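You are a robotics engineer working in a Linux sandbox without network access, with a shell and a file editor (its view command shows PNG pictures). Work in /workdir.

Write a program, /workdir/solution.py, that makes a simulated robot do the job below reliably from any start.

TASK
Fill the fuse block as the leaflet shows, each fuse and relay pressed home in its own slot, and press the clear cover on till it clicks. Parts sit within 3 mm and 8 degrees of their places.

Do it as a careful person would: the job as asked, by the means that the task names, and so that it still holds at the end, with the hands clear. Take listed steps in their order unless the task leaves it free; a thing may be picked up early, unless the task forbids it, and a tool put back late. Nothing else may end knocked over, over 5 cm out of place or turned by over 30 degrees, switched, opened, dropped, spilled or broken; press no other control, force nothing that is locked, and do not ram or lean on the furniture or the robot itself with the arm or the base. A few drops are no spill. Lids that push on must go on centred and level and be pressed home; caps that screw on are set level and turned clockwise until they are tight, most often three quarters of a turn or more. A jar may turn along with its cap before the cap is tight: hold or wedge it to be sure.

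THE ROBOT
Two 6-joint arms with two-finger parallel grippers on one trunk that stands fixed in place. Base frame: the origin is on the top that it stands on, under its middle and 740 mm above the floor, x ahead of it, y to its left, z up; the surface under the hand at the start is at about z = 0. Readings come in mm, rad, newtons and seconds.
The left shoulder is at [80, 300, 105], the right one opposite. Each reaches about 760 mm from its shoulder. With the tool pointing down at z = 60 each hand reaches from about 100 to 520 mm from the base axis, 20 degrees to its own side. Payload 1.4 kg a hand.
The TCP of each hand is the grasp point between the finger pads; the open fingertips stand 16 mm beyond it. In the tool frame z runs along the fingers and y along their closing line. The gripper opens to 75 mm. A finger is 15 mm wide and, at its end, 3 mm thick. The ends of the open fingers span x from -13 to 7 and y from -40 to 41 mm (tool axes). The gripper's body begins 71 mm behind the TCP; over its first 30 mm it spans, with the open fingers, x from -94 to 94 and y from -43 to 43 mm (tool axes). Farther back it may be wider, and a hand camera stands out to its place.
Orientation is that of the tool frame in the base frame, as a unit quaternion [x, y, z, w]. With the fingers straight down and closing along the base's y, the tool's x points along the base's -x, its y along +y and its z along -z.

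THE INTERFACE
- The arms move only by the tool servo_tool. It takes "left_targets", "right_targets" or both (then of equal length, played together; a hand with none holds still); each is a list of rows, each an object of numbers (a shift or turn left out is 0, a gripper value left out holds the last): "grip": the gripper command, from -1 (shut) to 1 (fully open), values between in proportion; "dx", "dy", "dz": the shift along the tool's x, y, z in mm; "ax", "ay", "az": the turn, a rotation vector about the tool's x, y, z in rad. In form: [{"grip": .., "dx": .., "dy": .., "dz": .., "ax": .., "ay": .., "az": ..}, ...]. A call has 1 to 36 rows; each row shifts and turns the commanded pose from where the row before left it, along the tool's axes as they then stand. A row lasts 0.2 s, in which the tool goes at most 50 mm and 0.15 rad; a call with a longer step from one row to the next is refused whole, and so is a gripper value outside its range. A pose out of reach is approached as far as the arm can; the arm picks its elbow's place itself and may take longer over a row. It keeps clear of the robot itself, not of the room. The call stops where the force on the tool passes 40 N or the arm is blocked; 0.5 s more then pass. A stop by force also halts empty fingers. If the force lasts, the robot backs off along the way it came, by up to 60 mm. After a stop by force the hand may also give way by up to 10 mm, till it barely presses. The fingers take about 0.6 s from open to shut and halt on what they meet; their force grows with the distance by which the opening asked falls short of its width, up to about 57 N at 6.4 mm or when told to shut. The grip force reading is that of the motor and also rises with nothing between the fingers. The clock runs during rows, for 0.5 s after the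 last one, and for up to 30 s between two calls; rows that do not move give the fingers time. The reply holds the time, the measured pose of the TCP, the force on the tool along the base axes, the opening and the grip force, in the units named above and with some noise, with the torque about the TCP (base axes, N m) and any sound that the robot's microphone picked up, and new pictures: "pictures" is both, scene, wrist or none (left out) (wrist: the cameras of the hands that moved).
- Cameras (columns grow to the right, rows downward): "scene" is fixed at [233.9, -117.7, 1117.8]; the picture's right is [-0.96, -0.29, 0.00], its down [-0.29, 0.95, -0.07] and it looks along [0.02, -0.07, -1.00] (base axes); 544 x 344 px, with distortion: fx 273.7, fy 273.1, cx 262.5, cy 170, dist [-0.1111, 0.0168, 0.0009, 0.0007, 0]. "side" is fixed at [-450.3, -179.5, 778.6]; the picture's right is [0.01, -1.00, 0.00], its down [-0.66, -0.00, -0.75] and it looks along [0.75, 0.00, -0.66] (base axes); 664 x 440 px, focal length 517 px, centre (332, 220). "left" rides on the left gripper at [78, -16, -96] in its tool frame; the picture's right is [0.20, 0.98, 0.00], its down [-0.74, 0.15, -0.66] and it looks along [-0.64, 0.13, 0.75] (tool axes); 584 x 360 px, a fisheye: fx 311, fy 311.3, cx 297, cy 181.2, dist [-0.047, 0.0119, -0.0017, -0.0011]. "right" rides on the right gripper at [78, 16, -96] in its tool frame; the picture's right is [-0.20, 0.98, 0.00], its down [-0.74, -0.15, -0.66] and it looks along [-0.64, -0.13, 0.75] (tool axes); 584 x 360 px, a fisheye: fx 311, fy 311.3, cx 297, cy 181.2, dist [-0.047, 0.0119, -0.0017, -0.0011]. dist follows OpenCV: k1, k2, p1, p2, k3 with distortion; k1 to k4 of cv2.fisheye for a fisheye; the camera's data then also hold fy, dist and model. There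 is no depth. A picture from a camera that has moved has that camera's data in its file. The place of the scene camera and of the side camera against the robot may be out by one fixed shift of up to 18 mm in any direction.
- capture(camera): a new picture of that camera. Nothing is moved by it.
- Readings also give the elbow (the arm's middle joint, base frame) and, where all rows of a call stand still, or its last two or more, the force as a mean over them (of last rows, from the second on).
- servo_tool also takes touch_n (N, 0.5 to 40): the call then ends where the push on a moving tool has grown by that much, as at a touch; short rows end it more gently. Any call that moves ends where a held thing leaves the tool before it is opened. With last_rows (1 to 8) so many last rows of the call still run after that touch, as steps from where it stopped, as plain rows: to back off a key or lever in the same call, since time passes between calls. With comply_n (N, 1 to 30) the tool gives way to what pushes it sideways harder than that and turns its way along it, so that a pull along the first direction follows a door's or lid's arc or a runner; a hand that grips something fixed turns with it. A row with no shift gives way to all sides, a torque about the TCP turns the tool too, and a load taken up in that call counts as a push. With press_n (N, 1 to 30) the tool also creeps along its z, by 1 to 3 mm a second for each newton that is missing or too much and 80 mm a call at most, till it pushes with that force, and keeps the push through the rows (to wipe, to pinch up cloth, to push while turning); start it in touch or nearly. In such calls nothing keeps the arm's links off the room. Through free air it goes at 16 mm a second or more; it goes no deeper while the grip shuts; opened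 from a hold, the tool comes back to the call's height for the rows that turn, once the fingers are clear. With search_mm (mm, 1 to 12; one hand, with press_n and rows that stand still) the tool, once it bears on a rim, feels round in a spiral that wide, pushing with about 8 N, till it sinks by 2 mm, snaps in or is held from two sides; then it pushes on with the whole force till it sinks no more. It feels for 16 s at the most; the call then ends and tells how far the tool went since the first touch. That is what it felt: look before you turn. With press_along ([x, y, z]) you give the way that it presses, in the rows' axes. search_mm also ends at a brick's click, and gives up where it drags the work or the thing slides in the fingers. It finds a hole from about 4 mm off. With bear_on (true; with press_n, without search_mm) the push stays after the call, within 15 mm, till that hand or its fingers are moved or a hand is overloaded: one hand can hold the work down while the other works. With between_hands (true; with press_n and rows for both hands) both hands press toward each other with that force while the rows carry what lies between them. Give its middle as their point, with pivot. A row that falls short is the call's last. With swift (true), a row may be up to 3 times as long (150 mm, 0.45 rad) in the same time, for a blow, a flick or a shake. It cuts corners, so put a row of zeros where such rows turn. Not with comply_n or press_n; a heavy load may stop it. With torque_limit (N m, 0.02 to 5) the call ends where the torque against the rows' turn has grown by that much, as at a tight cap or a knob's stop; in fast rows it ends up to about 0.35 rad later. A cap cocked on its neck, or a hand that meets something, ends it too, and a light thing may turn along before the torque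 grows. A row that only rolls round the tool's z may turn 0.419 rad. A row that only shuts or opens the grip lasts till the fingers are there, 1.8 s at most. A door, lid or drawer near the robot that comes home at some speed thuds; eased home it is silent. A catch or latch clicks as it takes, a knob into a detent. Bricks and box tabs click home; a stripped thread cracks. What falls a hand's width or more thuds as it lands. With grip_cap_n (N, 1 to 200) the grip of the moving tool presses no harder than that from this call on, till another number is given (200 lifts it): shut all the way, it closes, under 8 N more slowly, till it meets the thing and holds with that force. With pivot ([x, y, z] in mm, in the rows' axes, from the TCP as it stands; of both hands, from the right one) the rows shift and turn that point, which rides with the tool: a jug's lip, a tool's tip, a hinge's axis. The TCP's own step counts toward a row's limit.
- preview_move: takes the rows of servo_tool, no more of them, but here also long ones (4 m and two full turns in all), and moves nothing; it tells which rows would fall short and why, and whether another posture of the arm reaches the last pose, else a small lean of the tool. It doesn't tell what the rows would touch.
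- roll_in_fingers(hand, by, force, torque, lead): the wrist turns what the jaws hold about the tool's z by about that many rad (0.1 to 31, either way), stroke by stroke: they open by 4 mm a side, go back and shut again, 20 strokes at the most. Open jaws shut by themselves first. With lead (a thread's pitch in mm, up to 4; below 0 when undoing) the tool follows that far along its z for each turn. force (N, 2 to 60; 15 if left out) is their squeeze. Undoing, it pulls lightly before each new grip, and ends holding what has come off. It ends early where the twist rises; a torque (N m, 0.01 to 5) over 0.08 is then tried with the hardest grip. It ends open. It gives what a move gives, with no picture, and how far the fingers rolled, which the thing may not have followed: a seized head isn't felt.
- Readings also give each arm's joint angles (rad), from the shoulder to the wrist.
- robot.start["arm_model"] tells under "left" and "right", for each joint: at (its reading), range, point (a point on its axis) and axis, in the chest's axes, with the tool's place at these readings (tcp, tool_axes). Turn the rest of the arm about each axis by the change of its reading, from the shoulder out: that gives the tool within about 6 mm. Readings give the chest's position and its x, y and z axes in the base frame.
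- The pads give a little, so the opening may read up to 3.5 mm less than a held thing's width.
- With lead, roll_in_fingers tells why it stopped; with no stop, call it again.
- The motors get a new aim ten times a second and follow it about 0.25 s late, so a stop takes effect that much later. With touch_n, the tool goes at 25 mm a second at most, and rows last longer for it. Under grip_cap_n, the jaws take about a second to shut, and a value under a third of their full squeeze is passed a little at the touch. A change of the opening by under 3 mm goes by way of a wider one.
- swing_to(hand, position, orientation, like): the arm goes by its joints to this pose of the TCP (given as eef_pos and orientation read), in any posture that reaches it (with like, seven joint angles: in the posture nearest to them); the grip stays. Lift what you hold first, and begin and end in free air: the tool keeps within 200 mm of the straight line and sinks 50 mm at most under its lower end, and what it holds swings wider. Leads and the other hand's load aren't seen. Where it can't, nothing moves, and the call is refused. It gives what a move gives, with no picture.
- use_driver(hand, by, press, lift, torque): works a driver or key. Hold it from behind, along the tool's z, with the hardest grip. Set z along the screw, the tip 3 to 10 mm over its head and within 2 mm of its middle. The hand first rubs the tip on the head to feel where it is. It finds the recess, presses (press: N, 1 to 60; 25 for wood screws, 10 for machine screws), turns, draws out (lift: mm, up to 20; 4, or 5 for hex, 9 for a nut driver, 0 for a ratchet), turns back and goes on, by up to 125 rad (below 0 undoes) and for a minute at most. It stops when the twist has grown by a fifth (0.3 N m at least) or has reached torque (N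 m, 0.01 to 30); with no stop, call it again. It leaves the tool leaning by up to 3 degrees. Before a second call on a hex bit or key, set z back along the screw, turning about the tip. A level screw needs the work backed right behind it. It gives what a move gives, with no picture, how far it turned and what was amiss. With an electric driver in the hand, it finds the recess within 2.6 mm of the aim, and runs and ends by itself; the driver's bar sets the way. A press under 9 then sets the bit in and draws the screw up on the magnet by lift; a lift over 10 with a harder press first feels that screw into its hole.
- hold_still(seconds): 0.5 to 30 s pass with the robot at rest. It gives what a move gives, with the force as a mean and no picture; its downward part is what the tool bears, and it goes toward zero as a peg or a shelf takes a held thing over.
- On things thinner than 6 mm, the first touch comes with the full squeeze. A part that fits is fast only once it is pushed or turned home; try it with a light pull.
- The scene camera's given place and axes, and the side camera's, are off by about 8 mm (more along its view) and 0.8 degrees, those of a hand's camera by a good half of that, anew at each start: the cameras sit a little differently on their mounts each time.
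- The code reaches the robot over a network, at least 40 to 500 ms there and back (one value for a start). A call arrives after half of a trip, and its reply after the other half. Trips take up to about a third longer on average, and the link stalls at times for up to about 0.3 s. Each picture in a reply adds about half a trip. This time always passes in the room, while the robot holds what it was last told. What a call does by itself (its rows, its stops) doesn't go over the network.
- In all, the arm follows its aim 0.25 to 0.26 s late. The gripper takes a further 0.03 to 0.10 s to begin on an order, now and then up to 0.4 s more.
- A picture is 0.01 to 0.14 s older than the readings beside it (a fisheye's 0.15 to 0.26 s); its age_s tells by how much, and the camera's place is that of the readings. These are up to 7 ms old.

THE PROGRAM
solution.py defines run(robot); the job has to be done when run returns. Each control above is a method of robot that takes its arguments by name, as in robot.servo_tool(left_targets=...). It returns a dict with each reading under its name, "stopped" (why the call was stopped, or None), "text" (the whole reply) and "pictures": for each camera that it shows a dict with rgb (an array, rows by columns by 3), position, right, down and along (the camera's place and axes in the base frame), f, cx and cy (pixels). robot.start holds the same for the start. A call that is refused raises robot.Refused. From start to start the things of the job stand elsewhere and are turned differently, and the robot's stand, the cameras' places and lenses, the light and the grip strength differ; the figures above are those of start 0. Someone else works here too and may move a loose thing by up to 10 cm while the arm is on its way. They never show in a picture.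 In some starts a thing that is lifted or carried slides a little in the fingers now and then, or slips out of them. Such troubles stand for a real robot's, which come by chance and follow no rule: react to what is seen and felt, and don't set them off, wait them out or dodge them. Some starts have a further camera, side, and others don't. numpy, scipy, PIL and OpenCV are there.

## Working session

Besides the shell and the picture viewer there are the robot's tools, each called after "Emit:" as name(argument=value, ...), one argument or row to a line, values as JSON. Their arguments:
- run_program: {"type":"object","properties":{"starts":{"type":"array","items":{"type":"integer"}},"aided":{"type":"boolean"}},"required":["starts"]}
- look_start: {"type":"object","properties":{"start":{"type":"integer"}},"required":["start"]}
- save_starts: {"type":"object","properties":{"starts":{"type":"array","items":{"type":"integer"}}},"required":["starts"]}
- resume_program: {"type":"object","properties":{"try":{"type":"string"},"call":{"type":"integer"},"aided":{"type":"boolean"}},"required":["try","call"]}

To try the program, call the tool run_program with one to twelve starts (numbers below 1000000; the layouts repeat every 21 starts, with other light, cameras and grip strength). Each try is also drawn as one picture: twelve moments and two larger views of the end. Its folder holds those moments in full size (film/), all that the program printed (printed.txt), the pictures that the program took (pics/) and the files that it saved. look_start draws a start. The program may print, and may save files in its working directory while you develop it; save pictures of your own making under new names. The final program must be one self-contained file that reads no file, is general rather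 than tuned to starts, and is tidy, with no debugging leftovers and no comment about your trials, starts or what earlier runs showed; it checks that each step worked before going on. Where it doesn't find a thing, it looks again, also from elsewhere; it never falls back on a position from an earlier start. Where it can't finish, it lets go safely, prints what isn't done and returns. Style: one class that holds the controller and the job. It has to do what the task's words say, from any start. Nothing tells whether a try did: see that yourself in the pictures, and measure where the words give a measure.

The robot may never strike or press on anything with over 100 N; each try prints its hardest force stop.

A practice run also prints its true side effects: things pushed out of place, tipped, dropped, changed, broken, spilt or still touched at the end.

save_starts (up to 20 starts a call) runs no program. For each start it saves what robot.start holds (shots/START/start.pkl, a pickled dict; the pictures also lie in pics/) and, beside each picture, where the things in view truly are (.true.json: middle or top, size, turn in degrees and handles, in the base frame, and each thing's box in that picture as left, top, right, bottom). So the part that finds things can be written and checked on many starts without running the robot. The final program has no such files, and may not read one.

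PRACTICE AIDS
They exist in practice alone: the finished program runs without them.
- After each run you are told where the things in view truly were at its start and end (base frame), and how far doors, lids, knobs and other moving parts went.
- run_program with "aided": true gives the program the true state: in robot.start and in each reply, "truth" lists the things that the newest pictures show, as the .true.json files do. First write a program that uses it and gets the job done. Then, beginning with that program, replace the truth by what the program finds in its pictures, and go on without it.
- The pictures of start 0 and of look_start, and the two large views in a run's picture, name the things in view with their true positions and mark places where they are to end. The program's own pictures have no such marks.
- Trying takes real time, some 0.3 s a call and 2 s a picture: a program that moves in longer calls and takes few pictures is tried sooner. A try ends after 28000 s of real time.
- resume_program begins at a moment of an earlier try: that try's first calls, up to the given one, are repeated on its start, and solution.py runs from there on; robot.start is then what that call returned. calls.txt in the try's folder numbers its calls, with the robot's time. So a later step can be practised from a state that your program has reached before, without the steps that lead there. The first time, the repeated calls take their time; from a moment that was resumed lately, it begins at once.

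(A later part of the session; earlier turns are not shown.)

View /workdir/tmp/last.png

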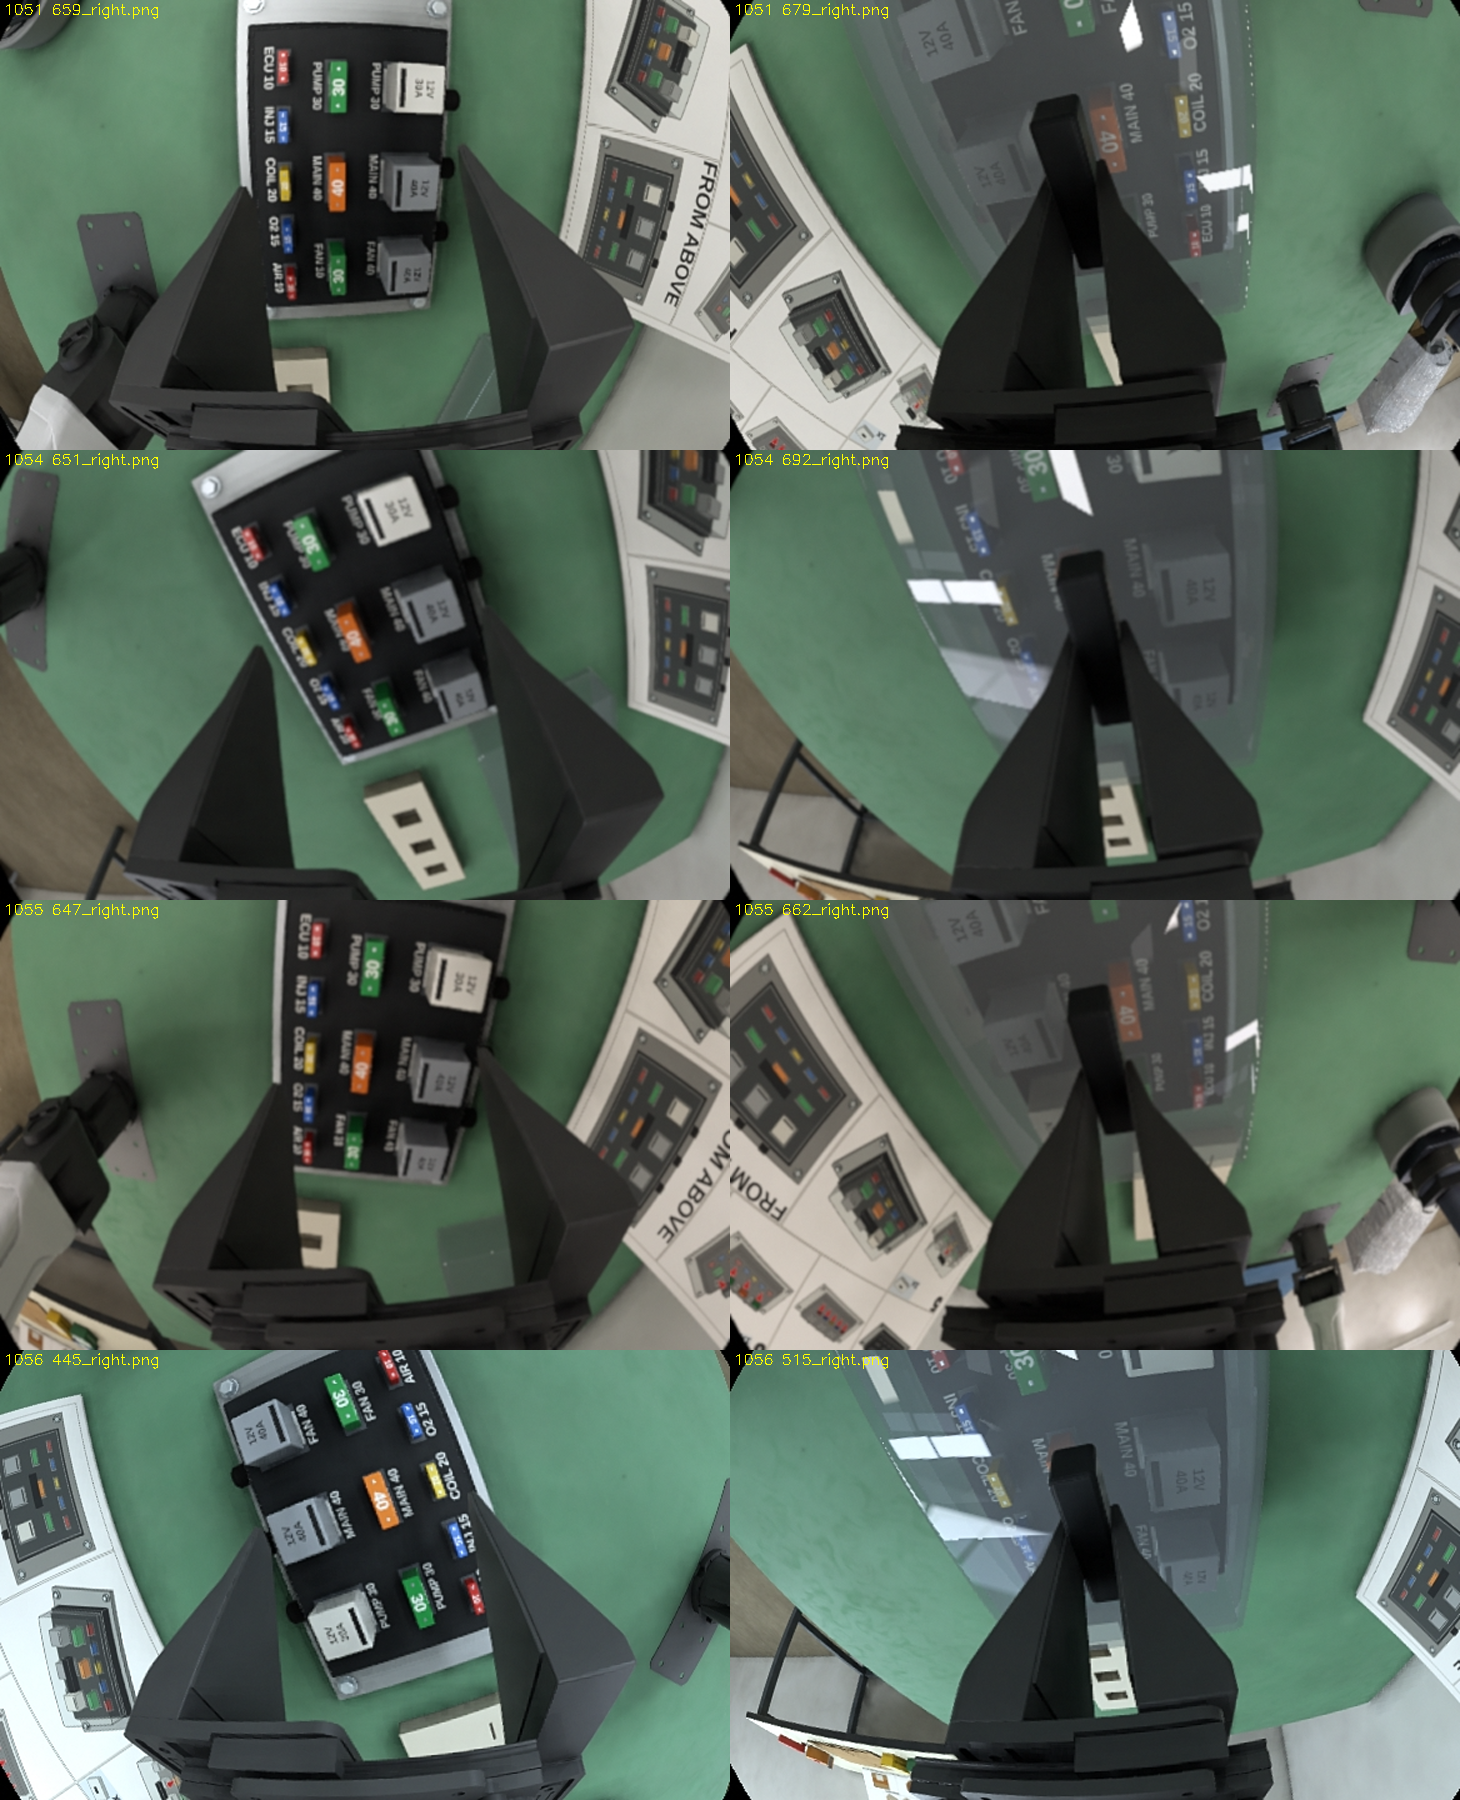

